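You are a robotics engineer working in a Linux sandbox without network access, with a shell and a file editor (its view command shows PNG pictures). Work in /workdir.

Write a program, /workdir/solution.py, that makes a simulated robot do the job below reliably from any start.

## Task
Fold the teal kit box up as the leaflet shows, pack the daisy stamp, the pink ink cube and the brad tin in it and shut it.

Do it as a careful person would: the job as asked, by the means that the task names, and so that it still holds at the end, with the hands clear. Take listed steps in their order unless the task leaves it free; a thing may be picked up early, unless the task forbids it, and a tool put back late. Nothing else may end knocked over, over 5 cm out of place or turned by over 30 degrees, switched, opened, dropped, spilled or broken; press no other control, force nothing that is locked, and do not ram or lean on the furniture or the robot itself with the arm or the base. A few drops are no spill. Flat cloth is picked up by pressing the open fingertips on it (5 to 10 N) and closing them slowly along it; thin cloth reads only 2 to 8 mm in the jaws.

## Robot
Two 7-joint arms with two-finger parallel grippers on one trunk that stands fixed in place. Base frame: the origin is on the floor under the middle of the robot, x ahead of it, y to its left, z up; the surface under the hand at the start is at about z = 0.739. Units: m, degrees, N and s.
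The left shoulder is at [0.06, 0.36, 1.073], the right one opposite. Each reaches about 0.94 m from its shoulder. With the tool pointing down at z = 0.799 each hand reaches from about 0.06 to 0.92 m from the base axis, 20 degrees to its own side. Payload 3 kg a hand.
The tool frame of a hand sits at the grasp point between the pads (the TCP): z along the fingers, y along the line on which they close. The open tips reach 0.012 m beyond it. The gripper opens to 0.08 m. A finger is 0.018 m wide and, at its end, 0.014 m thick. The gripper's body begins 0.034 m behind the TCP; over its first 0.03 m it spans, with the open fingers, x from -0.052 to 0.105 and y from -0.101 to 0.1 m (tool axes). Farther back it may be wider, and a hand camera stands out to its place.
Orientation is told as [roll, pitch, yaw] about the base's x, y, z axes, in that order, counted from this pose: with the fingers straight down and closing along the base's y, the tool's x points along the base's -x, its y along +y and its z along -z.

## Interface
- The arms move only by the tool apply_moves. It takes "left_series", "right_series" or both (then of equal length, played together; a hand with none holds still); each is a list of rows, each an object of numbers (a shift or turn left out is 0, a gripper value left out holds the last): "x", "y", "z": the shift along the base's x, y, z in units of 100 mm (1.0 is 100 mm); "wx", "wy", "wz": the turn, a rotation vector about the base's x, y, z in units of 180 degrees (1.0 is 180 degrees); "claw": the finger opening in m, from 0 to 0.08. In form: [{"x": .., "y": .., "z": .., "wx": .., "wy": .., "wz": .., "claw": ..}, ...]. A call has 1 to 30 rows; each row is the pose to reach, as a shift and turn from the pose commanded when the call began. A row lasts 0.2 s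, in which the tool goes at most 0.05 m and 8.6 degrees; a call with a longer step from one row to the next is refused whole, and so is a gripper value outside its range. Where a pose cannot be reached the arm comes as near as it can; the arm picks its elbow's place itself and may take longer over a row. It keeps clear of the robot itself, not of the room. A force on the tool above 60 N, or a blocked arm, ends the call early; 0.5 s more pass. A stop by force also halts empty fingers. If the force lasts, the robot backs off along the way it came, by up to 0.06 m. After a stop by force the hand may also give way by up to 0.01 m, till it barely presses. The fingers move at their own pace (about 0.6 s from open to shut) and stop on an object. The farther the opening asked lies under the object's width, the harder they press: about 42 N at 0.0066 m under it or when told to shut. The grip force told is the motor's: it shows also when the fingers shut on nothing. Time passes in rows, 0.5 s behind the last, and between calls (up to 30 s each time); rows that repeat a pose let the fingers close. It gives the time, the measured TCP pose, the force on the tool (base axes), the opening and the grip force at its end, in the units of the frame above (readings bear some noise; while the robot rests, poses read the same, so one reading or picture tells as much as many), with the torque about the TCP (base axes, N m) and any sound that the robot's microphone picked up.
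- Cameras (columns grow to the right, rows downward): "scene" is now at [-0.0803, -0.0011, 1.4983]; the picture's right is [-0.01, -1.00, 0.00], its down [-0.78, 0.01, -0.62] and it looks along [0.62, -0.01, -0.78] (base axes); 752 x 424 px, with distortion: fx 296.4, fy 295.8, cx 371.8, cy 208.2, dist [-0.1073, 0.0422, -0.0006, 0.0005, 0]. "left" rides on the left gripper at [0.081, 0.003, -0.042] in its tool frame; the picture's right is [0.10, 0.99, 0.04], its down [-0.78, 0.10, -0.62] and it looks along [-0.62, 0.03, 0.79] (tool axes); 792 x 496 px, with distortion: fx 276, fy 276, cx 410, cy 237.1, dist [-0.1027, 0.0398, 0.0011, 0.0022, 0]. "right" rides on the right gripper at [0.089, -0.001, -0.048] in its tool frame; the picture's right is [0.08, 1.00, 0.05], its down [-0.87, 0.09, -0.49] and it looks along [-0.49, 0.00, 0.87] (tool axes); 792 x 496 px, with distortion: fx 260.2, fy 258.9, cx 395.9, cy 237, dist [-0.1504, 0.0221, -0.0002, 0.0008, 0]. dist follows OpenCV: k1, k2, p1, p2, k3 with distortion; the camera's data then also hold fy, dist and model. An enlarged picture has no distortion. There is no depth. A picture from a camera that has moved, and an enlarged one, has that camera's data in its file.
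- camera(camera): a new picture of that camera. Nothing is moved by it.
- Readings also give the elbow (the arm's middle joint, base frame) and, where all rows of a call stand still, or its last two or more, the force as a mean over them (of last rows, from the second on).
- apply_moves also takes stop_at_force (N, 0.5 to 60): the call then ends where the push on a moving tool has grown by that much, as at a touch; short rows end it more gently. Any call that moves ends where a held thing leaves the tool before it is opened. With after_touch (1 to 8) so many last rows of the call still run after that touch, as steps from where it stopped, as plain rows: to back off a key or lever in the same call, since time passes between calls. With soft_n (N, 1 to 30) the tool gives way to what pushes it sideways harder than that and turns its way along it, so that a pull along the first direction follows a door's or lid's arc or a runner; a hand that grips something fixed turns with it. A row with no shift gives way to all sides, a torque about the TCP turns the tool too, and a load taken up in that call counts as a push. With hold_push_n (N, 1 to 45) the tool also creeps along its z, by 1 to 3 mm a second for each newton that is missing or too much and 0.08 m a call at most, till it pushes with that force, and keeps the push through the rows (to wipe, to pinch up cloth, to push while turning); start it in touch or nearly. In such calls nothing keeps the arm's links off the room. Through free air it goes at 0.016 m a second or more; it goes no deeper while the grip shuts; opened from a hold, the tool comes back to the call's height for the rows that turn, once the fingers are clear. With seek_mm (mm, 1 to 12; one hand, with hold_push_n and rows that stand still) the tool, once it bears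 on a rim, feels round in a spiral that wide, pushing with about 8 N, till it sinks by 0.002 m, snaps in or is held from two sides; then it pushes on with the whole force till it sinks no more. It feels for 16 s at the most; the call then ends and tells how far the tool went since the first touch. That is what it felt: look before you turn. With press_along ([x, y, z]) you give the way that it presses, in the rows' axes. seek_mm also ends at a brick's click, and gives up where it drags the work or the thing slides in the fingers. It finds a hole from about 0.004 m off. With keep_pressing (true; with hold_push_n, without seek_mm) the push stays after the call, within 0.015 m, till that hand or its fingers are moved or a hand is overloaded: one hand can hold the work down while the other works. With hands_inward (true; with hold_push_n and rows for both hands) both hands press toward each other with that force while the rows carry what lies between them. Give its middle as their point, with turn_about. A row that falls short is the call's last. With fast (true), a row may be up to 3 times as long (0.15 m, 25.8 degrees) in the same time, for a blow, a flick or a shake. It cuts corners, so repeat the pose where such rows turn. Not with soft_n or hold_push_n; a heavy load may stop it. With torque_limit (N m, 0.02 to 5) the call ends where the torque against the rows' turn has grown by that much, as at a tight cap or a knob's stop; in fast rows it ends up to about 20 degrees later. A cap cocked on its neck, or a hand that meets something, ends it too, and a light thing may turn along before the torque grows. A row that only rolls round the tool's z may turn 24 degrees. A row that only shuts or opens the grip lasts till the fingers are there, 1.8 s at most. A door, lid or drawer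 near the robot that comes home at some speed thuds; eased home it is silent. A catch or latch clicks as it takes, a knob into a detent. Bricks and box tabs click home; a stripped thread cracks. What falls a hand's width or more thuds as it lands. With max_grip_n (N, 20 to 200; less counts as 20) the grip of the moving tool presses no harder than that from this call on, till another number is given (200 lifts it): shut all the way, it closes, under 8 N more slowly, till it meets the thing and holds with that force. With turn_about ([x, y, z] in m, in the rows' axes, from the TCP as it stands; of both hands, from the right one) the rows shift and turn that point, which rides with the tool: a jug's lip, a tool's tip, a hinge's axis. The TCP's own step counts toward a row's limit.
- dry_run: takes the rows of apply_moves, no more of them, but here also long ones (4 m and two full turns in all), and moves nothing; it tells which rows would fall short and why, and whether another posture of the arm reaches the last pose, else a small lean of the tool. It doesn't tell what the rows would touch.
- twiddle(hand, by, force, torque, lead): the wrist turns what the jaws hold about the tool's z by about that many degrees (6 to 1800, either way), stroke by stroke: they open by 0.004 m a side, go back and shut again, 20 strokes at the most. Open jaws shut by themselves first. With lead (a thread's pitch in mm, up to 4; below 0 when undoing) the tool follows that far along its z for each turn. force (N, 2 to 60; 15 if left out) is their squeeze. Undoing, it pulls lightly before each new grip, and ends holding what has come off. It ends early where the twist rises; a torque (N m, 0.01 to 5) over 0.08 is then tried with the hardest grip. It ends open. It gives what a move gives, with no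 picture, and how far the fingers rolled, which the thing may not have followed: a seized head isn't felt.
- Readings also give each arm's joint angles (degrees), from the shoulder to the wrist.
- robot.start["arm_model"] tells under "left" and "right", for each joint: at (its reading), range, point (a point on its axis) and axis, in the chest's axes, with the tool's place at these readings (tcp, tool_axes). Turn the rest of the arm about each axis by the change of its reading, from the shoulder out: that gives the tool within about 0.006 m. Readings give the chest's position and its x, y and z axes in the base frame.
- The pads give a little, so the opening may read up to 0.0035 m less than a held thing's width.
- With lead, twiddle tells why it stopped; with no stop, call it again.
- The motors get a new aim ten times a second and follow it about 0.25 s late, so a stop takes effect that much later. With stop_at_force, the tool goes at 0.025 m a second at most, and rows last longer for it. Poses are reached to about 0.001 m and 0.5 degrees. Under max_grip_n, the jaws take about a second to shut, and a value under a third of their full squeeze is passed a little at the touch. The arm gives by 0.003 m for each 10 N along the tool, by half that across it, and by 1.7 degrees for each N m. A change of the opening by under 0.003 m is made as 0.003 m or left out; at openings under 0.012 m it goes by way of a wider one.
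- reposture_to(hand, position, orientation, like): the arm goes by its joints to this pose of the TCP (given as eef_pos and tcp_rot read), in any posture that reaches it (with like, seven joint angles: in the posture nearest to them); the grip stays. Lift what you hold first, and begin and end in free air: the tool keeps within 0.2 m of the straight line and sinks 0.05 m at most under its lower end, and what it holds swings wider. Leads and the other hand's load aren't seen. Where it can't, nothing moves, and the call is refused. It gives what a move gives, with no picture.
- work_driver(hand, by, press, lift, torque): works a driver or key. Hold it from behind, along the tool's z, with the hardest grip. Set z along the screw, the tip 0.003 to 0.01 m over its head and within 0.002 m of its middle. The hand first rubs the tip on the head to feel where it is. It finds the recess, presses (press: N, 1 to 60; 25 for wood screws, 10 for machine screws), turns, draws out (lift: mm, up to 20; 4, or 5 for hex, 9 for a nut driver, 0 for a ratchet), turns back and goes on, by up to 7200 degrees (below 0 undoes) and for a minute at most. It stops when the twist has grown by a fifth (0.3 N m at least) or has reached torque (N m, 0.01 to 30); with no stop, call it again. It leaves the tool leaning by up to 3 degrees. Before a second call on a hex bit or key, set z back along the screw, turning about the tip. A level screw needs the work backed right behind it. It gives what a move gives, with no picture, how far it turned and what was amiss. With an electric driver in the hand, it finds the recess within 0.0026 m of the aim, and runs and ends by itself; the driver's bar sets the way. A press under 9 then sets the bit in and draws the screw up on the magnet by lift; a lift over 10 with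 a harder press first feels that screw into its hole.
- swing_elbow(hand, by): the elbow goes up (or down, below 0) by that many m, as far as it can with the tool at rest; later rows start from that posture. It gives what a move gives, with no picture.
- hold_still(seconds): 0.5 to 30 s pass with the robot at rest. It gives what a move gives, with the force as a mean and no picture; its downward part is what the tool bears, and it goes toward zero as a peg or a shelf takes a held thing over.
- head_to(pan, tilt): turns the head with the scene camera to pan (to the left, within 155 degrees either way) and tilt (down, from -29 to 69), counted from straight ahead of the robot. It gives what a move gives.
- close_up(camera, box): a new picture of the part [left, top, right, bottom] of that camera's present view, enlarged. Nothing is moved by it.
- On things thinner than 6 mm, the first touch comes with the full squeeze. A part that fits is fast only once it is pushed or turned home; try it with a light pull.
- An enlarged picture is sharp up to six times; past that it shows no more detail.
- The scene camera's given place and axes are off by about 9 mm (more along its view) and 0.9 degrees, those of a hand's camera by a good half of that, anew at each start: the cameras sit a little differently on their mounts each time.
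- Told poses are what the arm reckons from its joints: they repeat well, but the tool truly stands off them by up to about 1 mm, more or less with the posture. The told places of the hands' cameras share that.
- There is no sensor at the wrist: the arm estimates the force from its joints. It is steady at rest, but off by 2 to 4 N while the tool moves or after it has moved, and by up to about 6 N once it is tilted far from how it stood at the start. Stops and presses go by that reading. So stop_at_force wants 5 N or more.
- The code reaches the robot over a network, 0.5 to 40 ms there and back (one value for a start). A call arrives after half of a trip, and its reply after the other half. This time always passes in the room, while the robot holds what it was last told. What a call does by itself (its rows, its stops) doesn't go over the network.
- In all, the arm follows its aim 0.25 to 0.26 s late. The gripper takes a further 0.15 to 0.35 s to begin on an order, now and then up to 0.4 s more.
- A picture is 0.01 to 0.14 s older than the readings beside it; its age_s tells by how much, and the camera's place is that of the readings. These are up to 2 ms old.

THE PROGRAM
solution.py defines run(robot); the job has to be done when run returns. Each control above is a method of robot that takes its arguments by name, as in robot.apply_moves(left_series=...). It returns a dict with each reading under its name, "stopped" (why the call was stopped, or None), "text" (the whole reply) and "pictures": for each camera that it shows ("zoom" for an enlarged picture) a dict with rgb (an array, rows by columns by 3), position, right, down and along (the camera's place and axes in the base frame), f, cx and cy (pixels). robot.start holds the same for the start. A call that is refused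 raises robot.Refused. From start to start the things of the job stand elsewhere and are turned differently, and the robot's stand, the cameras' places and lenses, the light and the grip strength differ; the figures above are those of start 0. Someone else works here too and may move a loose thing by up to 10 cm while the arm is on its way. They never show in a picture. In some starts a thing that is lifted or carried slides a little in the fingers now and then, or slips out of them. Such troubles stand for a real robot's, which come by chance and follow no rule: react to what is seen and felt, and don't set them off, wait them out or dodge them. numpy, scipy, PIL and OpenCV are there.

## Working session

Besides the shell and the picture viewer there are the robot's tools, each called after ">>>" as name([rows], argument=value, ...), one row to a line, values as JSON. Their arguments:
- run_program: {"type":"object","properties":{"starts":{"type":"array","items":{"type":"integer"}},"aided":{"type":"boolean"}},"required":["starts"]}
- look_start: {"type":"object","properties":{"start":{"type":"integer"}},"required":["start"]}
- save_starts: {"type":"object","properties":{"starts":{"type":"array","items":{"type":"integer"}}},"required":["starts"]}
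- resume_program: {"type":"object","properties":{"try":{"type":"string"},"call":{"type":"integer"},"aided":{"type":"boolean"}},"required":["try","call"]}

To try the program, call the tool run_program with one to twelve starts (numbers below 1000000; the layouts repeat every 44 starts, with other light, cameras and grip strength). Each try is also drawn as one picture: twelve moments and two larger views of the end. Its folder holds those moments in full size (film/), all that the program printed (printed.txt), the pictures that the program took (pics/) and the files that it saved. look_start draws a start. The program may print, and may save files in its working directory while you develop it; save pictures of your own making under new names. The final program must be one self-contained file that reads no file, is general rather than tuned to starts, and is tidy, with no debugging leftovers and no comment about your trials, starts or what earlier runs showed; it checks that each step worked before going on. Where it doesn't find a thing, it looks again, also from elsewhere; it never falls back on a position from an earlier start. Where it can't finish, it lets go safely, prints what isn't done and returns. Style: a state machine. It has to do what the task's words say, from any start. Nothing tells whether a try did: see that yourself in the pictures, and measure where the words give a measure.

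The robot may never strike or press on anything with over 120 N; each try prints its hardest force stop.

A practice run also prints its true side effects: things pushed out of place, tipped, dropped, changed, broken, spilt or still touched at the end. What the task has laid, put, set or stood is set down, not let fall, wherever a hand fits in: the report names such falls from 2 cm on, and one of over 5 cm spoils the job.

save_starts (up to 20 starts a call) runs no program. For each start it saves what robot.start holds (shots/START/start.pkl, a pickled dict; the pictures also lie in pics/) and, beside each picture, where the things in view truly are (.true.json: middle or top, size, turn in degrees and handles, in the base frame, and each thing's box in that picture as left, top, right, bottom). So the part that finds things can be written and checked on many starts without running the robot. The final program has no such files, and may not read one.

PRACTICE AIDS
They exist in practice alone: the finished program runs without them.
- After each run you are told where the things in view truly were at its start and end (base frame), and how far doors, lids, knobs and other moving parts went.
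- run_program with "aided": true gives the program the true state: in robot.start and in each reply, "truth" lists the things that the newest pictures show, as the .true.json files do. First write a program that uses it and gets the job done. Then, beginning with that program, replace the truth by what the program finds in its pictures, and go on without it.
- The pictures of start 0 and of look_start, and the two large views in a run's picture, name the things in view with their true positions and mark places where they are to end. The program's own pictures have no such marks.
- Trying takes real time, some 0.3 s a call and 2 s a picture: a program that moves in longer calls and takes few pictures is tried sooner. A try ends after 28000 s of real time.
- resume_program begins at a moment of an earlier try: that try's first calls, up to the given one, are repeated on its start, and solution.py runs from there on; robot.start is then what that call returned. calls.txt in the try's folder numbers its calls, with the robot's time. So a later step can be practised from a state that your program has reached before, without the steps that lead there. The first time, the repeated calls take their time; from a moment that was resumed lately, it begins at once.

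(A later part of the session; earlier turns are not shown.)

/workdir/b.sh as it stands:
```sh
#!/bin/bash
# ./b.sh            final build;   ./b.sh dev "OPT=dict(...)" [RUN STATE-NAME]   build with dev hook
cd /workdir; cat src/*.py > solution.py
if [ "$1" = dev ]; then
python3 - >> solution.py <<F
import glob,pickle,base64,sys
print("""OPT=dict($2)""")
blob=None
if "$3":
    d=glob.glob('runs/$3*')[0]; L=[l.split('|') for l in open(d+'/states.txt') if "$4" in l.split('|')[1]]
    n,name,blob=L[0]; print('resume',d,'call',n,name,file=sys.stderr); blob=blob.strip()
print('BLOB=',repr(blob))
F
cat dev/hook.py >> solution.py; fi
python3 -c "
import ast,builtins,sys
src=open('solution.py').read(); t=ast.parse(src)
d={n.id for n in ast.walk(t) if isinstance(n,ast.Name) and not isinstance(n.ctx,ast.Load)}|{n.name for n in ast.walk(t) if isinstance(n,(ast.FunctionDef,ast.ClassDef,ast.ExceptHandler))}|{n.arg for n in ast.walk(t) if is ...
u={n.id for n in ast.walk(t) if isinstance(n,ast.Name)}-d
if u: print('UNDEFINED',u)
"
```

>>> run_program(starts=[799185,643246,413225], aided=true)

```text
start 799185: the program ran to its end; ended at 511 s after 334 calls; force stops 0; side effects: none; picture: runs/071_start799185/film.png
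truly, at the start (base frame, m): teal kit box middle [0.458, -0.205, 0.748], turned -173.0 degrees; daisy stamp middle [0.615, 0.137, 0.763], turned 74.0 degrees; teal kit box inside top [0.458, -0.207, 0.75], turned -173.0 degrees; pink ink cube middle [0.579, 0.069, 0.763], turned -53.0 degrees; brad tin middle [0.599, -0.017, 0.762], turned -140.0 degrees; teal kit box back wall middle [0.47, -0.3, 0.748], turned to -0.0 degrees (shut 90.0, open 0.0); teal kit box right back ear middle [0.36, -0.314, 0.748], turned to 0.0 degrees (shut 90.0, open 0.0); teal kit box lid middle [0.481, -0.391, 0.748], turned to 0.0 degrees (shut 90.0, open 0.0); teal kit box right lid wing middle [0.382, -0.406, 0.748], turned to 0.0 degrees (shut 90.0, open 0.0); teal kit box right side middle [0.347, -0.219, 0.748], turned to 0.0 degrees (shut 90.0, open 0.0); kit goods board middle [0.598, 0.072, 0.75], turned -4.0 degrees; teal kit box left back ear middle [0.58, -0.286, 0.748], turned to 0.0 degrees (shut 90.0, open 0.0); teal kit box left lid wing middle [0.581, -0.381, 0.748], turned to 0.0 degrees (shut 90.0, open 0.0); teal kit box lid flap middle [0.492, -0.476, 0.748], turned to 0.0 degrees (shut 90.0, open 0.0); teal kit box left side middle [0.568, -0.191, 0.748], turned to -0.0 degrees (shut 90.0, open 0.0); teal kit box front wall middle [0.445, -0.109, 0.748], turned to -0.0 degrees (shut 90.0, open 0.0)
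truly, at the end (base frame, m): teal kit box middle [0.462, -0.229, 0.749], turned -82.0 degrees; daisy stamp middle [0.615, 0.137, 0.763], turned 74.0 degrees; teal kit box inside top [0.464, -0.229, 0.75], turned -82.0 degrees; pink ink cube middle [0.579, 0.069, 0.763], turned -53.0 degrees; brad tin middle [0.599, -0.017, 0.762], turned -140.0 degrees; teal kit box left side middle [0.447, -0.119, 0.749], turned to 1.3 degrees (shut 90.0, open 0.0); teal kit box left back ear middle [0.542, -0.106, 0.749], turned to 0.0 degrees (shut 90.0, open 0.0); teal kit box right side middle [0.478, -0.34, 0.749], turned to 1.1 degrees (shut 90.0, open 0.0); teal kit box left front ear middle [0.351, -0.133, 0.749], turned to 0.0 degrees (shut 90.0, open 0.0); teal kit box back wall middle [0.558, -0.216, 0.749], turned to -0.0 degrees (shut 90.0, open 0.0); teal kit box front wall middle [0.367, -0.243, 0.749], turned to 0.0 degrees (shut 90.0, open 0.0); teal kit box right front ear middle [0.381, -0.353, 0.749], turned to 0.0 degrees (shut 90.0, open 0.0); teal kit box right back ear middle [0.573, -0.326, 0.749], turned to 0.0 degrees (shut 90.0, open 0.0); teal kit box wall top middle [0.34, -0.246, 0.749], turned to -0.0 degrees (shut 90.0, open 0.0); teal kit box inner wall middle [0.312, -0.25, 0.749], turned to -0.0 degrees (shut 90.0, open 0.0); teal kit box left lid wing middle [0.637, -0.104, 0.749], turned to 0.0 degrees (shut 90.0, open 0.0)
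truly, parts that move: teal kit box back wall turns from 90 (shut) to 0 (open) degrees: -0 at the start, -0 to -0 on the way, -0 at the end; teal kit box right back ear turns from 90 (shut) to 0 (open) degrees: 0 at the start, 0 to 0 on the way, 0 at the end; teal kit box lid turns from 90 (shut) to 0 (open) degrees: 0 at the start, 0 to 0 on the way, -0 at the end; teal kit box right lid wing turns from 90 (shut) to 0 (open) degrees: 0 at the start, 0 to 0.1 on the way, 0.1 at the end; teal kit box right side turns from 90 (shut) to 0 (open) degrees: 0 at the start, 0 to 7.2 on the way, 1.1 at the end; teal kit box left back ear turns from 90 (shut) to 0 (open) degrees: 0 at the start, 0 to 0 on the way, 0 at the end; teal kit box left lid wing turns from 90 (shut) to 0 (open) degrees: 0 at the start, 0 to 0.1 on the way, 0 at the end; teal kit box lid flap turns from 90 (shut) to 0 (open) degrees: 0 at the start, 0 to 0 on the way, 0 at the end

start 643246: the program ran to its end; ended at 511 s after 336 calls; force stops 0; side effects: none; picture: runs/071_start643246/film.png
truly, at the start (base frame, m): teal kit box middle [0.599, -0.232, 0.741], turned -157.0 degrees; daisy stamp middle [0.556, 0.094, 0.755], turned 85.0 degrees; teal kit box inside top [0.6, -0.233, 0.743], turned -157.0 degrees; pink ink cube middle [0.606, 0.124, 0.755], turned -67.0 degrees; brad tin middle [0.658, 0.226, 0.754], turned 117.0 degrees; teal kit box back wall middle [0.636, -0.321, 0.741], turned to -0.0 degrees (shut 90.0, open 0.0); teal kit box right back ear middle [0.533, -0.363, 0.741], turned to 0.0 degrees (shut 90.0, open 0.0); teal kit box lid middle [0.671, -0.405, 0.741], turned to 0.0 degrees (shut 90.0, open 0.0); teal kit box right side middle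 [0.496, -0.275, 0.741], turned to 0.0 degrees (shut 90.0, open 0.0); teal kit box left back ear middle [0.738, -0.277, 0.741], turned to 0.0 degrees (shut 90.0, open 0.0); kit goods board middle [0.601, 0.146, 0.742], turned 134.0 degrees; teal kit box left side middle [0.702, -0.189, 0.741], turned to -0.0 degrees (shut 90.0, open 0.0); teal kit box right lid wing middle [0.58, -0.446, 0.741], turned to 0.0 degrees (shut 90.0, open 0.0); teal kit box left lid wing middle [0.765, -0.369, 0.741], turned to 0.0 degrees (shut 90.0, open 0.0); teal kit box front wall middle [0.562, -0.143, 0.741], turned to -0.0 degrees (shut 90.0, open 0.0); teal kit box right front ear middle [0.459, -0.185, 0.741], turned to -0.0 degrees (shut 90.0, open 0.0)
truly, at the end (base frame, m): teal kit box middle [0.512, -0.151, 0.741], turned -81.0 degrees; daisy stamp middle [0.556, 0.094, 0.755], turned 85.0 degrees; teal kit box inside top [0.514, -0.151, 0.743], turned -81.0 degrees; pink ink cube middle [0.606, 0.124, 0.755], turned -67.0 degrees; brad tin middle [0.658, 0.226, 0.754], turned 117.0 degrees; teal kit box left side middle [0.496, -0.041, 0.742], turned to 1.2 degrees (shut 90.0, open 0.0); teal kit box left back ear middle [0.59, -0.027, 0.742], turned to 0.0 degrees (shut 90.0, open 0.0); teal kit box right side middle [0.529, -0.261, 0.742], turned to 1.2 degrees (shut 90.0, open 0.0); teal kit box left front ear middle [0.399, -0.056, 0.742], turned to 0.0 degrees (shut 90.0, open 0.0); teal kit box back wall middle [0.607, -0.137, 0.741], turned to -0.0 degrees (shut 90.0, open 0.0); teal kit box front wall middle [0.417, -0.165, 0.741], turned to 0.0 degrees (shut 90.0, open 0.0); teal kit box right front ear middle [0.432, -0.275, 0.742], turned to 0.0 degrees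 (shut 90.0, open 0.0); teal kit box right back ear middle [0.623, -0.246, 0.742], turned to 0.0 degrees (shut 90.0, open 0.0); teal kit box wall top middle [0.389, -0.169, 0.741], turned to -0.0 degrees (shut 90.0, open 0.0); teal kit box inner wall middle [0.362, -0.173, 0.741], turned to -0.0 degrees (shut 90.0, open 0.0); teal kit box left lid wing middle [0.685, -0.023, 0.741], turned to 0.0 degrees (shut 90.0, open 0.0)
truly, parts that move: teal kit box back wall turns from 90 (shut) to 0 (open) degrees: -0 at the start, -0 to -0 on the way, -0 at the end; teal kit box right back ear turns from 90 (shut) to 0 (open) degrees: 0 at the start, 0 to 0 on the way, 0 at the end; teal kit box lid turns from 90 (shut) to 0 (open) degrees: 0 at the start, 0 to 0 on the way, 0 at the end; teal kit box right side turns from 90 (shut) to 0 (open) degrees: 0 at the start, 0 to 7.6 on the way, 1.2 at the end; teal kit box left back ear turns from 90 (shut) to 0 (open) degrees: 0 at the start, 0 to 0.1 on the way, 0 at the end; teal kit box left side turns from 90 (shut) to 0 (open) degrees: -0 at the start, -0 to 5.5 on the way, 1.2 at the end; teal kit box right lid wing turns from 90 (shut) to 0 (open) degrees: 0 at the start, 0 to 0 on the way, 0 at the end; teal kit box left lid wing turns from 90 (shut) to 0 (open) degrees: 0 at the start, 0 to 0 on the way, 0 at the end

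start 413225: the program ran to its end; ended at 560 s after 356 calls; force stops 0; side effects: none; picture: runs/071_start413225/film.png
truly, at the start (base frame, m): teal kit box middle [0.561, -0.183, 0.749], turned 88.0 degrees; daisy stamp middle [0.457, 0.049, 0.763], turned 155.0 degrees; teal kit box inside top [0.559, -0.182, 0.75], turned 88.0 degrees; pink ink cube middle [0.487, 0.179, 0.763], turned -38.0 degrees; brad tin middle [0.467, 0.103, 0.763], turned -8.0 degrees; kit goods board middle [0.468, 0.12, 0.75], turned 176.0 degrees; teal kit box right back ear middle [0.47, -0.068, 0.749], turned to 0.0 degrees (shut 90.0, open 0.0); teal kit box right side middle [0.565, -0.071, 0.749], turned to 0.0 degrees (shut 90.0, open 0.0); teal kit box left side middle [0.556, -0.294, 0.749], turned to -0.0 degrees (shut 90.0, open 0.0); teal kit box left front ear middle [0.653, -0.298, 0.749], turned to -0.0 degrees (shut 90.0, open 0.0); teal kit box left back ear middle [0.46, -0.289, 0.749], turned to 0.0 degrees (shut 90.0, open 0.0); teal kit box front wall middle [0.657, -0.187, 0.749], turned to -0.0 degrees (shut 90.0, open 0.0); teal kit box right lid wing middle [0.375, -0.074, 0.749], turned to 0.0 degrees (shut 90.0, open 0.0); teal kit box right front ear middle [0.663, -0.076, 0.749], turned to -0.0 degrees (shut 90.0, open 0.0); teal kit box back wall middle [0.464, -0.178, 0.749], turned to -0.0 degrees (shut 90.0, open 0.0); teal kit box wall top middle [0.685, -0.188, 0.749], turned to -0.0 degrees (shut 90.0, open 0.0)
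truly, at the end (base frame, m): teal kit box middle [0.477, -0.205, 0.749], turned -78.0 degrees; daisy stamp middle [0.457, 0.049, 0.763], turned 155.0 degrees; teal kit box inside top [0.479, -0.204, 0.75], turned -78.0 degrees; pink ink cube middle [0.487, 0.179, 0.763], turned -38.0 degrees; brad tin middle [0.467, 0.103, 0.763], turned -8.0 degrees; teal kit box left side middle [0.455, -0.096, 0.749], turned to 1.2 degrees (shut 90.0, open 0.0); teal kit box left back ear middle [0.548, -0.077, 0.749], turned to 0.0 degrees (shut 90.0, open 0.0); teal kit box right side middle [0.499, -0.314, 0.749], turned to 1.1 degrees (shut 90.0, open 0.0); teal kit box left front ear middle [0.359, -0.116, 0.749], turned to 0.0 degrees (shut 90.0, open 0.0); teal kit box back wall middle [0.571, -0.185, 0.749], turned to -0.0 degrees (shut 90.0, open 0.0); teal kit box right front ear middle [0.404, -0.333, 0.749], turned to 0.1 degrees (shut 90.0, open 0.0); teal kit box front wall middle [0.383, -0.224, 0.749], turned to 0.0 degrees (shut 90.0, open 0.0); teal kit box right back ear middle [0.593, -0.294, 0.749], turned to 0.1 degrees (shut 90.0, open 0.0); teal kit box wall top middle [0.355, -0.23, 0.749], turned to -0.0 degrees (shut 90.0, open 0.0); teal kit box inner wall middle [0.329, -0.235, 0.749], turned to 0.0 degrees (shut 90.0, open 0.0); teal kit box left lid wing middle [0.643, -0.068, 0.749], turned to 0.0 degrees (shut 90.0, open 0.0)
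truly, parts that move: teal kit box right back ear turns from 90 (shut) to 0 (open) degrees: 0 at the start, 0 to 0.1 on the way, 0.1 at the end; teal kit box right side turns from 90 (shut) to 0 (open) degrees: 0 at the start, 0 to 7.3 on the way, 1.1 at the end; teal kit box left side turns from 90 (shut) to 0 (open) degrees: -0 at the start, -0 to 4.7 on the way, 1.2 at the end; teal kit box left front ear turns from 90 (shut) to 0 (open) degrees: -0 at the start, -0 to -0 on the way, 0 at the end; teal kit box left back ear turns from 90 (shut) to 0 (open) degrees: 0 at the start, 0 to 0 on the way, 0 at the end; teal kit box front wall turns from 90 (shut) to 0 (open) degrees: -0 at the start, -0 to -0 on the way, 0 at the end; teal kit box right lid wing turns from 90 (shut) to 0 (open) degrees: 0 at the start, 0 to 0 on the way, 0 at the end; teal kit box right front ear turns from 90 (shut) to 0 (open) degrees: -0 at the start, -0 to 0.1 on the way, 0.1 at the end
```

```bash
cd /workdir && for d in runs/071*; do echo $d; grep -v glance $d/log.txt | cut -c1-140; done
```

```text
runs/071_start413225
#0 0s == find the box
#47 survey (560,-183,88) err(0.7,-0.9,0.2)
#47 62s == raise the left side
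#68 survey (553,-330,31) err(-0.0,0.0,-0.1)
#88 survey (496,-334,-25) err(-0.1,0.3,-0.9)
#108 survey (474,-201,-78) err(-1.2,-0.2,-0.3)
PROBE left two 2 (1.2,1.4,-0.3) (0,-1,-2) (-0,-5,29) ok
PROBE left one 2 (1.2,0.8,0.0) (-0,-2,-1) (-2,-5,27) ok
PROBE right two 2 (0.0,0.0,0.0) (-2,5,28) (0,0,2) ok
PROBE right one 2 (-1.2,-0.8,0.0) (-4,9,28) (1,-0,1) ok
PROBE left two 2 (1.2,0.8,0.0) (-0,-3,0) (-1,-5,27) ok
PROBE left one 2 (2.2,0.6,0.0) (0,-2,-2) (-2,-5,27) ok
PROBE right two 2 (0.0,0.0,0.0) (-4,7,28) (1,1,0) ok
PROBE right one 2 (-0.2,-1.0,0.0) (-3,8,29) (0,0,1) ok
#356 END 560s RS=1 LS=1 RFE=0 LFE=0 RBE=0 LBE=0 FW=0 WT=-0 IW=0 BW=-0 LID=0 RW=0 LW=0 FL=0
runs/071_start643246
#0 0s == find the box
#49 survey (600,-232,203) err(0.6,-0.2,0.3)
#49 67s == raise the left side
#69 survey (526,-169,-103) err(-0.2,-0.9,-0.6)
#88 survey (507,-150,-81) err(0.1,-0.6,-0.1)
PROBE left two 2 (0.2,0.4,-0.1) (0,-2,-0) (-1,-5,28) ok
PROBE left one 2 (1.3,1.8,0.0) (1,-2,-0) (-4,-4,27) ok
PROBE right two 2 (0.0,0.0,0.0) (-3,7,29) (-2,1,-1) ok
PROBE right one 2 (-1.0,0.2,0.0) (-1,6,28) (-2,1,-1) ok
PROBE left two 2 (1.1,0.8,0.0) (0,-1,-0) (-6,-3,28) ok
PROBE left one 2 (1.3,1.8,0.0) (1,-2,-0) (-3,-5,28) ok
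PROBE right two 2 (0.2,1.0,0.0) (-3,6,28) (-1,2,-0) ok
PROBE right one 2 (-1.1,-0.8,0.0) (-3,6,27) (-2,2,-2) ok
#336 END 511s RS=1 LS=1 RFE=0 LFE=0 RBE=0 LBE=0 FW=0 WT=-0 IW=-0 BW=-0 LID=0 RW=0 LW=0 FL=-0
runs/071_start799185
#0 0s == find the box
#47 survey (458,-207,-173) err(-0.4,-1.6,-0.1)
#47 67s == raise the left side
#67 survey (411,-252,-118) err(-0.4,-1.0,0.1)
#86 survey (460,-227,-81) err(-0.7,-0.5,0.5)
PROBE left two 2 (0.5,0.4,-0.5) (-2,-2,-0) (-2,-4,28) ok
PROBE left one 2 (2.1,0.7,0.0) (-1,-0,-0) (-2,-5,26) ok
PROBE right two 2 (0.1,1.0,0.0) (-6,8,28) (1,2,-1) ok
PROBE right one 2 (-1.1,-0.9,0.0) (-6,8,29) (0,2,-1) ok
PROBE left two 2 (1.1,0.9,0.0) (-2,-1,-0) (-0,-6,27) ok
PROBE left one 2 (2.3,1.7,0.0) (-0,-0,-1) (-3,-3,27) ok
PROBE right two 2 (0.0,0.0,0.0) (-5,8,27) (2,3,-1) ok
PROBE right one 2 (-2.3,-1.7,0.0) (-5,8,28) (1,3,-0) ok
#334 END 511s RS=1 LS=1 RFE=0 LFE=0 RBE=0 LBE=0 FW=0 WT=-0 IW=-0 BW=-0 LID=-0 RW=0 LW=0 FL=0
```

```bash
cd /workdir
cat > dev/fresh.py <<'E'
import glob,re,random,sys
used={int(re.search(r'start(\d+)',d).group(1)) for d in glob.glob('/workdir/runs/*_start*')}
out=[]
for L in map(int,sys.argv[1:]):
    while True:
        n=L+44*random.randrange(1000,22000)
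        if n not in used: break
    out.append(n)
print(out)
E
./b.sh dev "cheat=0"; python3 dev/fresh.py 21 22 32 36 10 39 9 33
```

```text
[785817, 745206, 146684, 796392, 828134, 368319, 284909, 227645]
```

>>> run_program(starts=[181259,719565,964370,413225,785817,745206,146684,796392,828134,368319,284909,227645], aided=true)

```text
start 181259: the program ran to its end; ended at 1244 s after 675 calls; force stops 1, the hardest at 60 N; side effects: none; picture: runs/072_start181259/film.png
truly, at the start (base frame, m): teal kit box middle [0.552, -0.218, 0.747], turned 148.0 degrees; daisy stamp middle [0.462, 0.007, 0.761], turned -42.0 degrees; teal kit box inside top [0.551, -0.219, 0.748], turned 148.0 degrees; pink ink cube middle [0.421, 0.066, 0.761], turned -37.0 degrees; brad tin middle [0.359, 0.089, 0.761], turned -108.0 degrees; teal kit box lid middle [0.454, -0.378, 0.747], turned to 0.0 degrees (shut 90.0, open 0.0); kit goods board middle [0.424, 0.047, 0.748], turned -127.0 degrees; teal kit box back wall middle [0.502, -0.3, 0.747], turned to -0.0 degrees (shut 90.0, open 0.0); teal kit box right lid wing middle [0.367, -0.327, 0.747], turned to 0.0 degrees (shut 90.0, open 0.0); teal kit box lid flap middle [0.409, -0.451, 0.747], turned to 0.0 degrees (shut 90.0, open 0.0); teal kit box right back ear middle [0.408, -0.241, 0.747], turned to 0.0 degrees (shut 90.0, open 0.0); teal kit box left lid wing middle [0.538, -0.433, 0.747], turned to 0.0 degrees (shut 90.0, open 0.0); teal kit box left back ear middle [0.597, -0.358, 0.747], turned to 0.0 degrees (shut 90.0, open 0.0); teal kit box right front ear middle [0.509, -0.077, 0.747], turned to -0.0 degrees (shut 90.0, open 0.0); teal kit box right side middle [0.458, -0.16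, 0.747], turned to 0.0 degrees (shut 90.0, open 0.0); teal kit box inner wall middle [0.632, -0.089, 0.747], turned to -0.0 degrees (shut 90.0, open 0.0)
truly, at the end (base frame, m): teal kit box middle [0.462, -0.18, 0.747], turned 180.0 degrees; teal kit box back wall middle [0.462, -0.253, 0.772], turned to 87.5 degrees (shut 90.0, open 0.0); teal kit box lid middle [0.462, -0.187, 0.795], turned to 93.2 degrees (shut 90.0, open 0.0); teal kit box left lid wing middle [0.544, -0.185, 0.777], turned to 88.6 degrees (shut 90.0, open 0.0); teal kit box left side middle [0.549, -0.18, 0.772], turned to 89.3 degrees (shut 90.0, open 0.0); teal kit box right lid wing middle [0.38, -0.184, 0.777], turned to 89.1 degrees (shut 90.0, open 0.0); teal kit box right side middle [0.375, -0.18, 0.772], turned to 89.3 degrees (shut 90.0, open 0.0); teal kit box wall top middle [0.462, -0.112, 0.797], turned to 80.5 degrees (shut 90.0, open 0.0); teal kit box lid flap middle [0.462, -0.12, 0.774], turned to 86.5 degrees (shut 90.0, open 0.0); teal kit box inner wall middle [0.462, -0.116, 0.773], turned to 98.6 degrees (shut 90.0, open 0.0); teal kit box front wall middle [0.462, -0.108, 0.772], turned to 89.5 degrees (shut 90.0, open 0.0); teal kit box right front ear middle [0.404, -0.112, 0.772], turned to 89.6 degrees (shut 90.0, open 0.0)
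truly, parts that move: teal kit box lid turns from 90 (shut) to 0 (open) degrees: 0 at the start, 0 to 93.2 on the way, 93.2 at the end; teal kit box back wall turns from 90 (shut) to 0 (open) degrees: -0 at the start, -5.6 to 90.5 on the way, 87.5 at the end; teal kit box right lid wing turns from 90 (shut) to 0 (open) degrees: 0 at the start, 0 to 151.4 on the way, 89.1 at the end; teal kit box lid flap turns from 90 (shut) to 0 (open) degrees: 0 at the start, 0 to 104.2 on the way, 86.5 at the end; teal kit box right back ear turns from 90 (shut) to 0 (open) degrees: 0 at the start, -4.6 to 146.6 on the way, 89.7 at the end; teal kit box left lid wing turns from 90 (shut) to 0 (open) degrees: 0 at the start, 0 to 149.5 on the way, 88.6 at the end; teal kit box left back ear turns from 90 (shut) to 0 (open) degrees: 0 at the start, -4.3 to 147.3 on the way, 89.7 at the end; teal kit box right front ear turns from 90 (shut) to 0 (open) degrees: -0 at the start, -4.6 to 149.6 on the way, 89.6 at the end
Setback in the state act: stopped in row 18 (right hand): the force on the tool passed its limit at 60 N (the readings are from after the stop); the commanded pose is now the measured one
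Setback in the state act: the box seems to have been moved
Setback in the state act: the box seems to have been moved
The box is folded, packed and shut.

start 719565: the program ran to its end; ended at 1117 s after 627 calls; force stops 1, the hardest at 60 N; side effects: none; picture: runs/072_start719565/film.png
truly, at the start (base frame, m): teal kit box middle [0.53, -0.273, 0.736], turned 128.0 degrees; daisy stamp middle [0.5, 0.05, 0.751], turned 2.0 degrees; teal kit box inside top [0.528, -0.274, 0.738], turned 128.0 degrees; pink ink cube middle [0.602, 0.011, 0.75], turned 9.0 degrees; brad tin middle [0.659, 0.021, 0.75], turned -147.0 degrees; teal kit box left back ear middle [0.522, -0.419, 0.736], turned to 0.0 degrees (shut 90.0, open 0.0); teal kit box left lid wing middle [0.44, -0.469, 0.736], turned to 0.0 degrees (shut 90.0, open 0.0); teal kit box back wall middle [0.453, -0.332, 0.736], turned to -0.0 degrees (shut 90.0, open 0.0); teal kit box lid middle [0.381, -0.387, 0.736], turned to 0.0 degrees (shut 90.0, open 0.0); teal kit box left side middle [0.598, -0.361, 0.736], turned to -0.0 degrees (shut 90.0, open 0.0); teal kit box lid flap middle [0.313, -0.44, 0.736], turned to 0.0 degrees (shut 90.0, open 0.0); teal kit box right lid wing middle [0.318, -0.309, 0.736], turned to 0.0 degrees (shut 90.0, open 0.0); teal kit box right back ear middle [0.386, -0.243, 0.736], turned to 0.0 degrees (shut 90.0, open 0.0); teal kit box right side middle [0.462, -0.185, 0.736], turned to 0.0 degrees (shut 90.0, open 0.0); teal kit box left front ear middle [0.675, -0.302, 0.736], turned to -0.0 degrees (shut 90.0, open 0.0); teal kit box front wall middle [0.606, -0.214, 0.736], turned to -0.0 degrees (shut 90.0, open 0.0)
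truly, at the end (base frame, m): teal kit box middle [0.476, -0.151, 0.736], turned -180.0 degrees; teal kit box back wall middle [0.476, -0.223, 0.761], turned to 87.4 degrees (shut 90.0, open 0.0); teal kit box lid middle [0.476, -0.158, 0.785], turned to 93.2 degrees (shut 90.0, open 0.0); teal kit box left lid wing middle [0.559, -0.155, 0.766], turned to 88.2 degrees (shut 90.0, open 0.0); teal kit box right lid wing middle [0.394, -0.155, 0.766], turned to 88.1 degrees (shut 90.0, open 0.0); teal kit box left side middle [0.563, -0.151, 0.761], turned to 89.4 degrees (shut 90.0, open 0.0); teal kit box right side middle [0.39, -0.151, 0.761], turned to 89.4 degrees (shut 90.0, open 0.0); teal kit box wall top middle [0.476, -0.082, 0.785], turned to 91.8 degrees (shut 90.0, open 0.0); teal kit box lid flap middle [0.476, -0.09, 0.764], turned to 86.4 degrees (shut 90.0, open 0.0); teal kit box inner wall middle [0.476, -0.086, 0.761], turned to 87.4 degrees (shut 90.0, open 0.0); teal kit box front wall middle [0.476, -0.079, 0.761], turned to 89.4 degrees (shut 90.0, open 0.0)
truly, parts that move: teal kit box left back ear turns from 90 (shut) to 0 (open) degrees: 0 at the start, -3.5 to 146.1 on the way, 89.4 at the end; teal kit box left lid wing turns from 90 (shut) to 0 (open) degrees: 0 at the start, 0 to 151 on the way, 88.2 at the end; teal kit box back wall turns from 90 (shut) to 0 (open) degrees: -0 at the start, -0.3 to 90.5 on the way, 87.4 at the end; teal kit box lid turns from 90 (shut) to 0 (open) degrees: 0 at the start, 0 to 93.2 on the way, 93.2 at the end; teal kit box left side turns from 90 (shut) to 0 (open) degrees: -0 at the start, -0 to 136.2 on the way, 89.4 at the end; teal kit box lid flap turns from 90 (shut) to 0 (open) degrees: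 0 at the start, 0 to 102.7 on the way, 86.4 at the end; teal kit box right lid wing turns from 90 (shut) to 0 (open) degrees: 0 at the start, 0 to 150.1 on the way, 88.1 at the end; teal kit box right back ear turns from 90 (shut) to 0 (open) degrees: 0 at the start, -6 to 147.1 on the way, 89.4 at the end
Setback in the state act: stopped in row 7 (right hand): the force on the tool passed its limit at 60 N (the readings are from after the stop); the commanded pose is now the measured one
The box is folded, packed and shut.

start 964370: the program ran to its end; ended at 1200 s after 664 calls; force stops 0; side effects: none; picture: runs/072_start964370/film.png
truly, at the start (base frame, m): teal kit box middle [0.445, -0.274, 0.742], turned 172.0 degrees; daisy stamp middle [0.298, 0.026, 0.756], turned -104.0 degrees; teal kit box inside top [0.445, -0.276, 0.743], turned 172.0 degrees; pink ink cube middle [0.353, 0.013, 0.755], turned 123.0 degrees; brad tin middle [0.43, -0.041, 0.755], turned -111.0 degrees; teal kit box back wall middle [0.431, -0.369, 0.742], turned to -0.0 degrees (shut 90.0, open 0.0); teal kit box left back ear middle [0.541, -0.385, 0.742], turned to 0.0 degrees (shut 90.0, open 0.0); teal kit box left lid wing middle [0.517, -0.477, 0.742], turned to 0.0 degrees (shut 90.0, open 0.0); teal kit box lid middle [0.418, -0.459, 0.742], turned to 0.0 degrees (shut 90.0, open 0.0); teal kit box left side middle [0.555, -0.29, 0.742], turned to -0.0 degrees (shut 90.0, open 0.0); teal kit box lid flap middle [0.405, -0.545, 0.742], turned to 0.0 degrees (shut 90.0, open 0.0); teal kit box right lid wing middle [0.318, -0.448, 0.742], turned to 0.0 degrees (shut 90.0, open 0.0); teal kit box right back ear middle [0.322, -0.353, 0.742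], turned to 0.0 degrees (shut 90.0, open 0.0); teal kit box inner wall middle [0.467, -0.124, 0.742], turned to -0.0 degrees (shut 90.0, open 0.0); kit goods board middle [0.358, 0.0, 0.743], turned 76.0 degrees; teal kit box wall top middle [0.463, -0.151, 0.742], turned to -0.0 degrees (shut 90.0, open 0.0)
truly, at the end (base frame, m): teal kit box middle [0.491, -0.182, 0.742], turned 180.0 degrees; teal kit box back wall middle [0.49, -0.255, 0.766], turned to 87.5 degrees (shut 90.0, open 0.0); teal kit box lid middle [0.491, -0.189, 0.789], turned to 93.7 degrees (shut 90.0, open 0.0); teal kit box right lid wing middle [0.408, -0.186, 0.771], turned to 87.8 degrees (shut 90.0, open 0.0); teal kit box left lid wing middle [0.573, -0.187, 0.771], turned to 87.9 degrees (shut 90.0, open 0.0); teal kit box right side middle [0.404, -0.182, 0.766], turned to 89.7 degrees (shut 90.0, open 0.0); teal kit box left side middle [0.577, -0.182, 0.766], turned to 89.7 degrees (shut 90.0, open 0.0); teal kit box wall top middle [0.491, -0.113, 0.79], turned to 93.8 degrees (shut 90.0, open 0.0); teal kit box lid flap middle [0.491, -0.122, 0.768], turned to 86.0 degrees (shut 90.0, open 0.0); teal kit box inner wall middle [0.491, -0.117, 0.766], turned to 85.3 degrees (shut 90.0, open 0.0); teal kit box right front ear middle [0.434, -0.113, 0.766], turned to 89.6 degrees (shut 90.0, open 0.0); teal kit box front wall middle [0.491, -0.11, 0.766], turned to 89.4 degrees (shut 90.0, open 0.0)
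truly, parts that move: teal kit box back wall turns from 90 (shut) to 0 (open) degrees: -0 at the start, -1.9 to 90.5 on the way, 87.5 at the end; teal kit box left back ear turns from 90 (shut) to 0 (open) degrees: 0 at the start, -2.4 to 146.9 on the way, 89.4 at the end; teal kit box left lid wing turns from 90 (shut) to 0 (open) degrees: 0 at the start, 0 to 151.2 on the way, 87.9 at the end; teal kit box lid turns from 90 (shut) to 0 (open) degrees: 0 at the start, -1.4 to 93.7 on the way, 93.7 at the end; teal kit box left side turns from 90 (shut) to 0 (open) degrees: -0 at the start, -0 to 135.6 on the way, 89.7 at the end; teal kit box lid flap turns from 90 (shut) to 0 (open) degrees: 0 at the start, 0 to 102 on the way, 86 at the end; teal kit box right lid wing turns from 90 (shut) to 0 (open) degrees: 0 at the start, 0 to 150.2 on the way, 87.8 at the end; teal kit box right back ear turns from 90 (shut) to 0 (open) degrees: 0 at the start, -5.7 to 147.2 on the way, 89.4 at the end
Setback in the state act: the tabs did not click into their slots
The box is folded, packed and shut.

start 413225: the program ran to its end; ended at 1129 s after 609 calls; force stops 0; side effects: none; picture: runs/072_start413225/film.png
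truly, at the start (base frame, m): teal kit box middle [0.561, -0.183, 0.749], turned 88.0 degrees; daisy stamp middle [0.457, 0.049, 0.763], turned 155.0 degrees; teal kit box inside top [0.559, -0.182, 0.75], turned 88.0 degrees; pink ink cube middle [0.487, 0.179, 0.763], turned -38.0 degrees; brad tin middle [0.467, 0.103, 0.763], turned -8.0 degrees; kit goods board middle [0.468, 0.12, 0.75], turned 176.0 degrees; teal kit box right back ear middle [0.47, -0.068, 0.749], turned to 0.0 degrees (shut 90.0, open 0.0); teal kit box right side middle [0.565, -0.071, 0.749], turned to 0.0 degrees (shut 90.0, open 0.0); teal kit box left side middle [0.556, -0.294, 0.749], turned to -0.0 degrees (shut 90.0, open 0.0); teal kit box left front ear middle [0.653, -0.298, 0.749], turned to -0.0 degrees (shut 90.0, open 0.0); teal kit box left back ear middle [0.46, -0.289, 0.749], turned to 0.0 degrees (shut 90.0, open 0.0); teal kit box front wall middle [0.657, -0.187, 0.749], turned to -0.0 degrees (shut 90.0, open 0.0); teal kit box right lid wing middle [0.375, -0.074, 0.749], turned to 0.0 degrees (shut 90.0, open 0.0); teal kit box right front ear middle [0.663, -0.076, 0.749], turned to -0.0 degrees (shut 90.0, open 0.0); teal kit box back wall middle [0.464, -0.178, 0.749], turned to -0.0 degrees (shut 90.0, open 0.0); teal kit box wall top middle [0.685, -0.188, 0.749], turned to -0.0 degrees (shut 90.0, open 0.0)
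truly, at the end (base frame, m): teal kit box middle [0.48, -0.145, 0.749], turned 179.0 degrees; teal kit box back wall middle [0.479, -0.217, 0.773], turned to 87.4 degrees (shut 90.0, open 0.0); teal kit box lid middle [0.48, -0.152, 0.797], turned to 93.0 degrees (shut 90.0, open 0.0); teal kit box left lid wing middle [0.562, -0.15, 0.779], turned to 88.9 degrees (shut 90.0, open 0.0); teal kit box right lid wing middle [0.397, -0.148, 0.779], turned to 88.1 degrees (shut 90.0, open 0.0); teal kit box left side middle [0.567, -0.146, 0.773], turned to 89.5 degrees (shut 90.0, open 0.0); teal kit box right side middle [0.393, -0.143, 0.773], turned to 89.5 degrees (shut 90.0, open 0.0); kit goods board middle [0.467, 0.12, 0.75], turned 176.0 degrees; teal kit box wall top middle [0.481, -0.076, 0.798], turned to 92.9 degrees (shut 90.0, open 0.0); teal kit box lid flap middle [0.481, -0.085, 0.777], turned to 86.6 degrees (shut 90.0, open 0.0); teal kit box inner wall middle [0.481, -0.08, 0.773], turned to 86.3 degrees (shut 90.0, open 0.0)
truly, parts that move: teal kit box right back ear turns from 90 (shut) to 0 (open) degrees: 0 at the start, -6.6 to 146.7 on the way, 89.4 at the end; teal kit box right side turns from 90 (shut) to 0 (open) degrees: 0 at the start, 0 to 137.7 on the way, 89.5 at the end; teal kit box left side turns from 90 (shut) to 0 (open) degrees: -0 at the start, -0 to 135.4 on the way, 89.5 at the end; teal kit box left front ear turns from 90 (shut) to 0 (open) degrees: -0 at the start, -2.1 to 145.1 on the way, 89.6 at the end; teal kit box left back ear turns from 90 (shut) to 0 (open) degrees: 0 at the start, -2.1 to 146 on the way, 89.4 at the end; teal kit box front wall turns from 90 (shut) to 0 (open) degrees: -0 at the start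, -1.2 to 90.6 on the way, 89.4 at the end; teal kit box right lid wing turns from 90 (shut) to 0 (open) degrees: 0 at the start, 0 to 149.5 on the way, 88.1 at the end; teal kit box right front ear turns from 90 (shut) to 0 (open) degrees: -0 at the start, -6.6 to 145.2 on the way, 89.6 at the end
The box is folded, packed and shut.

start 785817: the program ran to its end; ended at 1161 s after 625 calls; force stops 0; side effects: none; picture: runs/072_start785817/film.png
truly, at the start (base frame, m): teal kit box middle [0.561, -0.183, 0.749], turned 88.0 degrees; daisy stamp middle [0.457, 0.049, 0.763], turned 155.0 degrees; teal kit box inside top [0.559, -0.182, 0.75], turned 88.0 degrees; pink ink cube middle [0.487, 0.179, 0.763], turned -38.0 degrees; brad tin middle [0.467, 0.103, 0.763], turned -8.0 degrees; kit goods board middle [0.468, 0.12, 0.75], turned 176.0 degrees; teal kit box left back ear middle [0.46, -0.289, 0.749], turned to 0.0 degrees (shut 90.0, open 0.0); teal kit box left side middle [0.556, -0.294, 0.749], turned to -0.0 degrees (shut 90.0, open 0.0); teal kit box right side middle [0.565, -0.071, 0.749], turned to 0.0 degrees (shut 90.0, open 0.0); teal kit box right front ear middle [0.663, -0.076, 0.749], turned to -0.0 degrees (shut 90.0, open 0.0); teal kit box left lid wing middle [0.366, -0.275, 0.749], turned to 0.0 degrees (shut 90.0, open 0.0); teal kit box back wall middle [0.464, -0.178, 0.749], turned to -0.0 degrees (shut 90.0, open 0.0); teal kit box lid middle [0.374, -0.174, 0.749], turned to 0.0 degrees (shut 90.0, open 0.0); teal kit box right back ear middle [0.47, -0.068, 0.749], turned to 0.0 degrees (shut 90.0, open 0.0); teal kit box left front ear middle [0.653, -0.298, 0.749], turned to -0.0 degrees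 (shut 90.0, open 0.0); teal kit box front wall middle [0.657, -0.187, 0.749], turned to -0.0 degrees (shut 90.0, open 0.0)
truly, at the end (base frame, m): teal kit box middle [0.477, -0.136, 0.749], turned -179.0 degrees; teal kit box back wall middle [0.477, -0.209, 0.773], turned to 87.4 degrees (shut 90.0, open 0.0); teal kit box lid middle [0.477, -0.143, 0.797], turned to 93.1 degrees (shut 90.0, open 0.0); teal kit box left lid wing middle [0.559, -0.14, 0.779], turned to 88.2 degrees (shut 90.0, open 0.0); teal kit box right lid wing middle [0.394, -0.141, 0.779], turned to 88.3 degrees (shut 90.0, open 0.0); teal kit box left side middle [0.564, -0.136, 0.773], turned to 89.3 degrees (shut 90.0, open 0.0); teal kit box right side middle [0.39, -0.137, 0.773], turned to 89.3 degrees (shut 90.0, open 0.0); kit goods board middle [0.468, 0.12, 0.75], turned 176.0 degrees; teal kit box wall top middle [0.476, -0.068, 0.798], turned to 90.7 degrees (shut 90.0, open 0.0)
truly, parts that move: teal kit box left back ear turns from 90 (shut) to 0 (open) degrees: 0 at the start, -2.1 to 147.6 on the way, 89.4 at the end; teal kit box left side turns from 90 (shut) to 0 (open) degrees: -0 at the start, -0 to 135.4 on the way, 89.3 at the end; teal kit box right side turns from 90 (shut) to 0 (open) degrees: 0 at the start, 0 to 136.6 on the way, 89.3 at the end; teal kit box right front ear turns from 90 (shut) to 0 (open) degrees: -0 at the start, -4.4 to 147.5 on the way, 89.6 at the end; teal kit box left lid wing turns from 90 (shut) to 0 (open) degrees: 0 at the start, 0 to 150.5 on the way, 88.2 at the end; teal kit box back wall turns from 90 (shut) to 0 (open) degrees: -0 at the start, -1.3 to 90.5 on the way, 87.4 at the end; teal kit box lid turns from 90 (shut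) to 0 (open) degrees: 0 at the start, -0.3 to 93.1 on the way, 93.1 at the end; teal kit box right back ear turns from 90 (shut) to 0 (open) degrees: 0 at the start, -4.3 to 145.3 on the way, 89.4 at the end
The box is folded, packed and shut.

start 745206: the program ran to its end; ended at 1077 s after 585 calls; force stops 0; side effects: none; picture: runs/072_start745206/film.png
truly, at the start (base frame, m): teal kit box middle [0.445, -0.274, 0.742], turned 172.0 degrees; daisy stamp middle [0.298, 0.026, 0.756], turned -104.0 degrees; teal kit box inside top [0.445, -0.276, 0.743], turned 172.0 degrees; pink ink cube middle [0.353, 0.013, 0.755], turned 123.0 degrees; brad tin middle [0.43, -0.041, 0.755], turned -111.0 degrees; teal kit box back wall middle [0.431, -0.369, 0.742], turned to -0.0 degrees (shut 90.0, open 0.0); teal kit box lid middle [0.418, -0.459, 0.742], turned to 0.0 degrees (shut 90.0, open 0.0); kit goods board middle [0.358, 0.0, 0.743], turned 76.0 degrees; teal kit box right back ear middle [0.322, -0.353, 0.742], turned to 0.0 degrees (shut 90.0, open 0.0); teal kit box left back ear middle [0.541, -0.385, 0.742], turned to 0.0 degrees (shut 90.0, open 0.0); teal kit box right lid wing middle [0.318, -0.448, 0.742], turned to 0.0 degrees (shut 90.0, open 0.0); teal kit box left lid wing middle [0.517, -0.477, 0.742], turned to 0.0 degrees (shut 90.0, open 0.0); teal kit box right side middle [0.335, -0.258, 0.742], turned to 0.0 degrees (shut 90.0, open 0.0); teal kit box left side middle [0.555, -0.29, 0.742], turned to -0.0 degrees (shut 90.0, open 0.0); teal kit box inner wall middle [0.467, -0.124, 0.742], turned to -0.0 degrees (shut 90.0, open 0.0); teal kit box lid flap middle [0.405, -0.545, 0.742], turned to 0.0 degrees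 (shut 90.0, open 0.0)
truly, at the end (base frame, m): teal kit box middle [0.49, -0.178, 0.742], turned -180.0 degrees; teal kit box back wall middle [0.49, -0.251, 0.766], turned to 87.4 degrees (shut 90.0, open 0.0); teal kit box lid middle [0.49, -0.185, 0.79], turned to 93.2 degrees (shut 90.0, open 0.0); teal kit box right lid wing middle [0.408, -0.183, 0.771], turned to 89.0 degrees (shut 90.0, open 0.0); teal kit box left lid wing middle [0.572, -0.183, 0.771], turned to 88.9 degrees (shut 90.0, open 0.0); teal kit box right side middle [0.403, -0.178, 0.766], turned to 89.4 degrees (shut 90.0, open 0.0); teal kit box left side middle [0.577, -0.178, 0.766], turned to 89.4 degrees (shut 90.0, open 0.0); teal kit box wall top middle [0.49, -0.11, 0.791], turned to 92.0 degrees (shut 90.0, open 0.0); teal kit box lid flap middle [0.49, -0.118, 0.769], turned to 86.4 degrees (shut 90.0, open 0.0); teal kit box inner wall middle [0.49, -0.114, 0.766], turned to 87.2 degrees (shut 90.0, open 0.0); teal kit box right front ear middle [0.432, -0.11, 0.766], turned to 89.6 degrees (shut 90.0, open 0.0); teal kit box front wall middle [0.49, -0.106, 0.766], turned to 89.4 degrees (shut 90.0, open 0.0)
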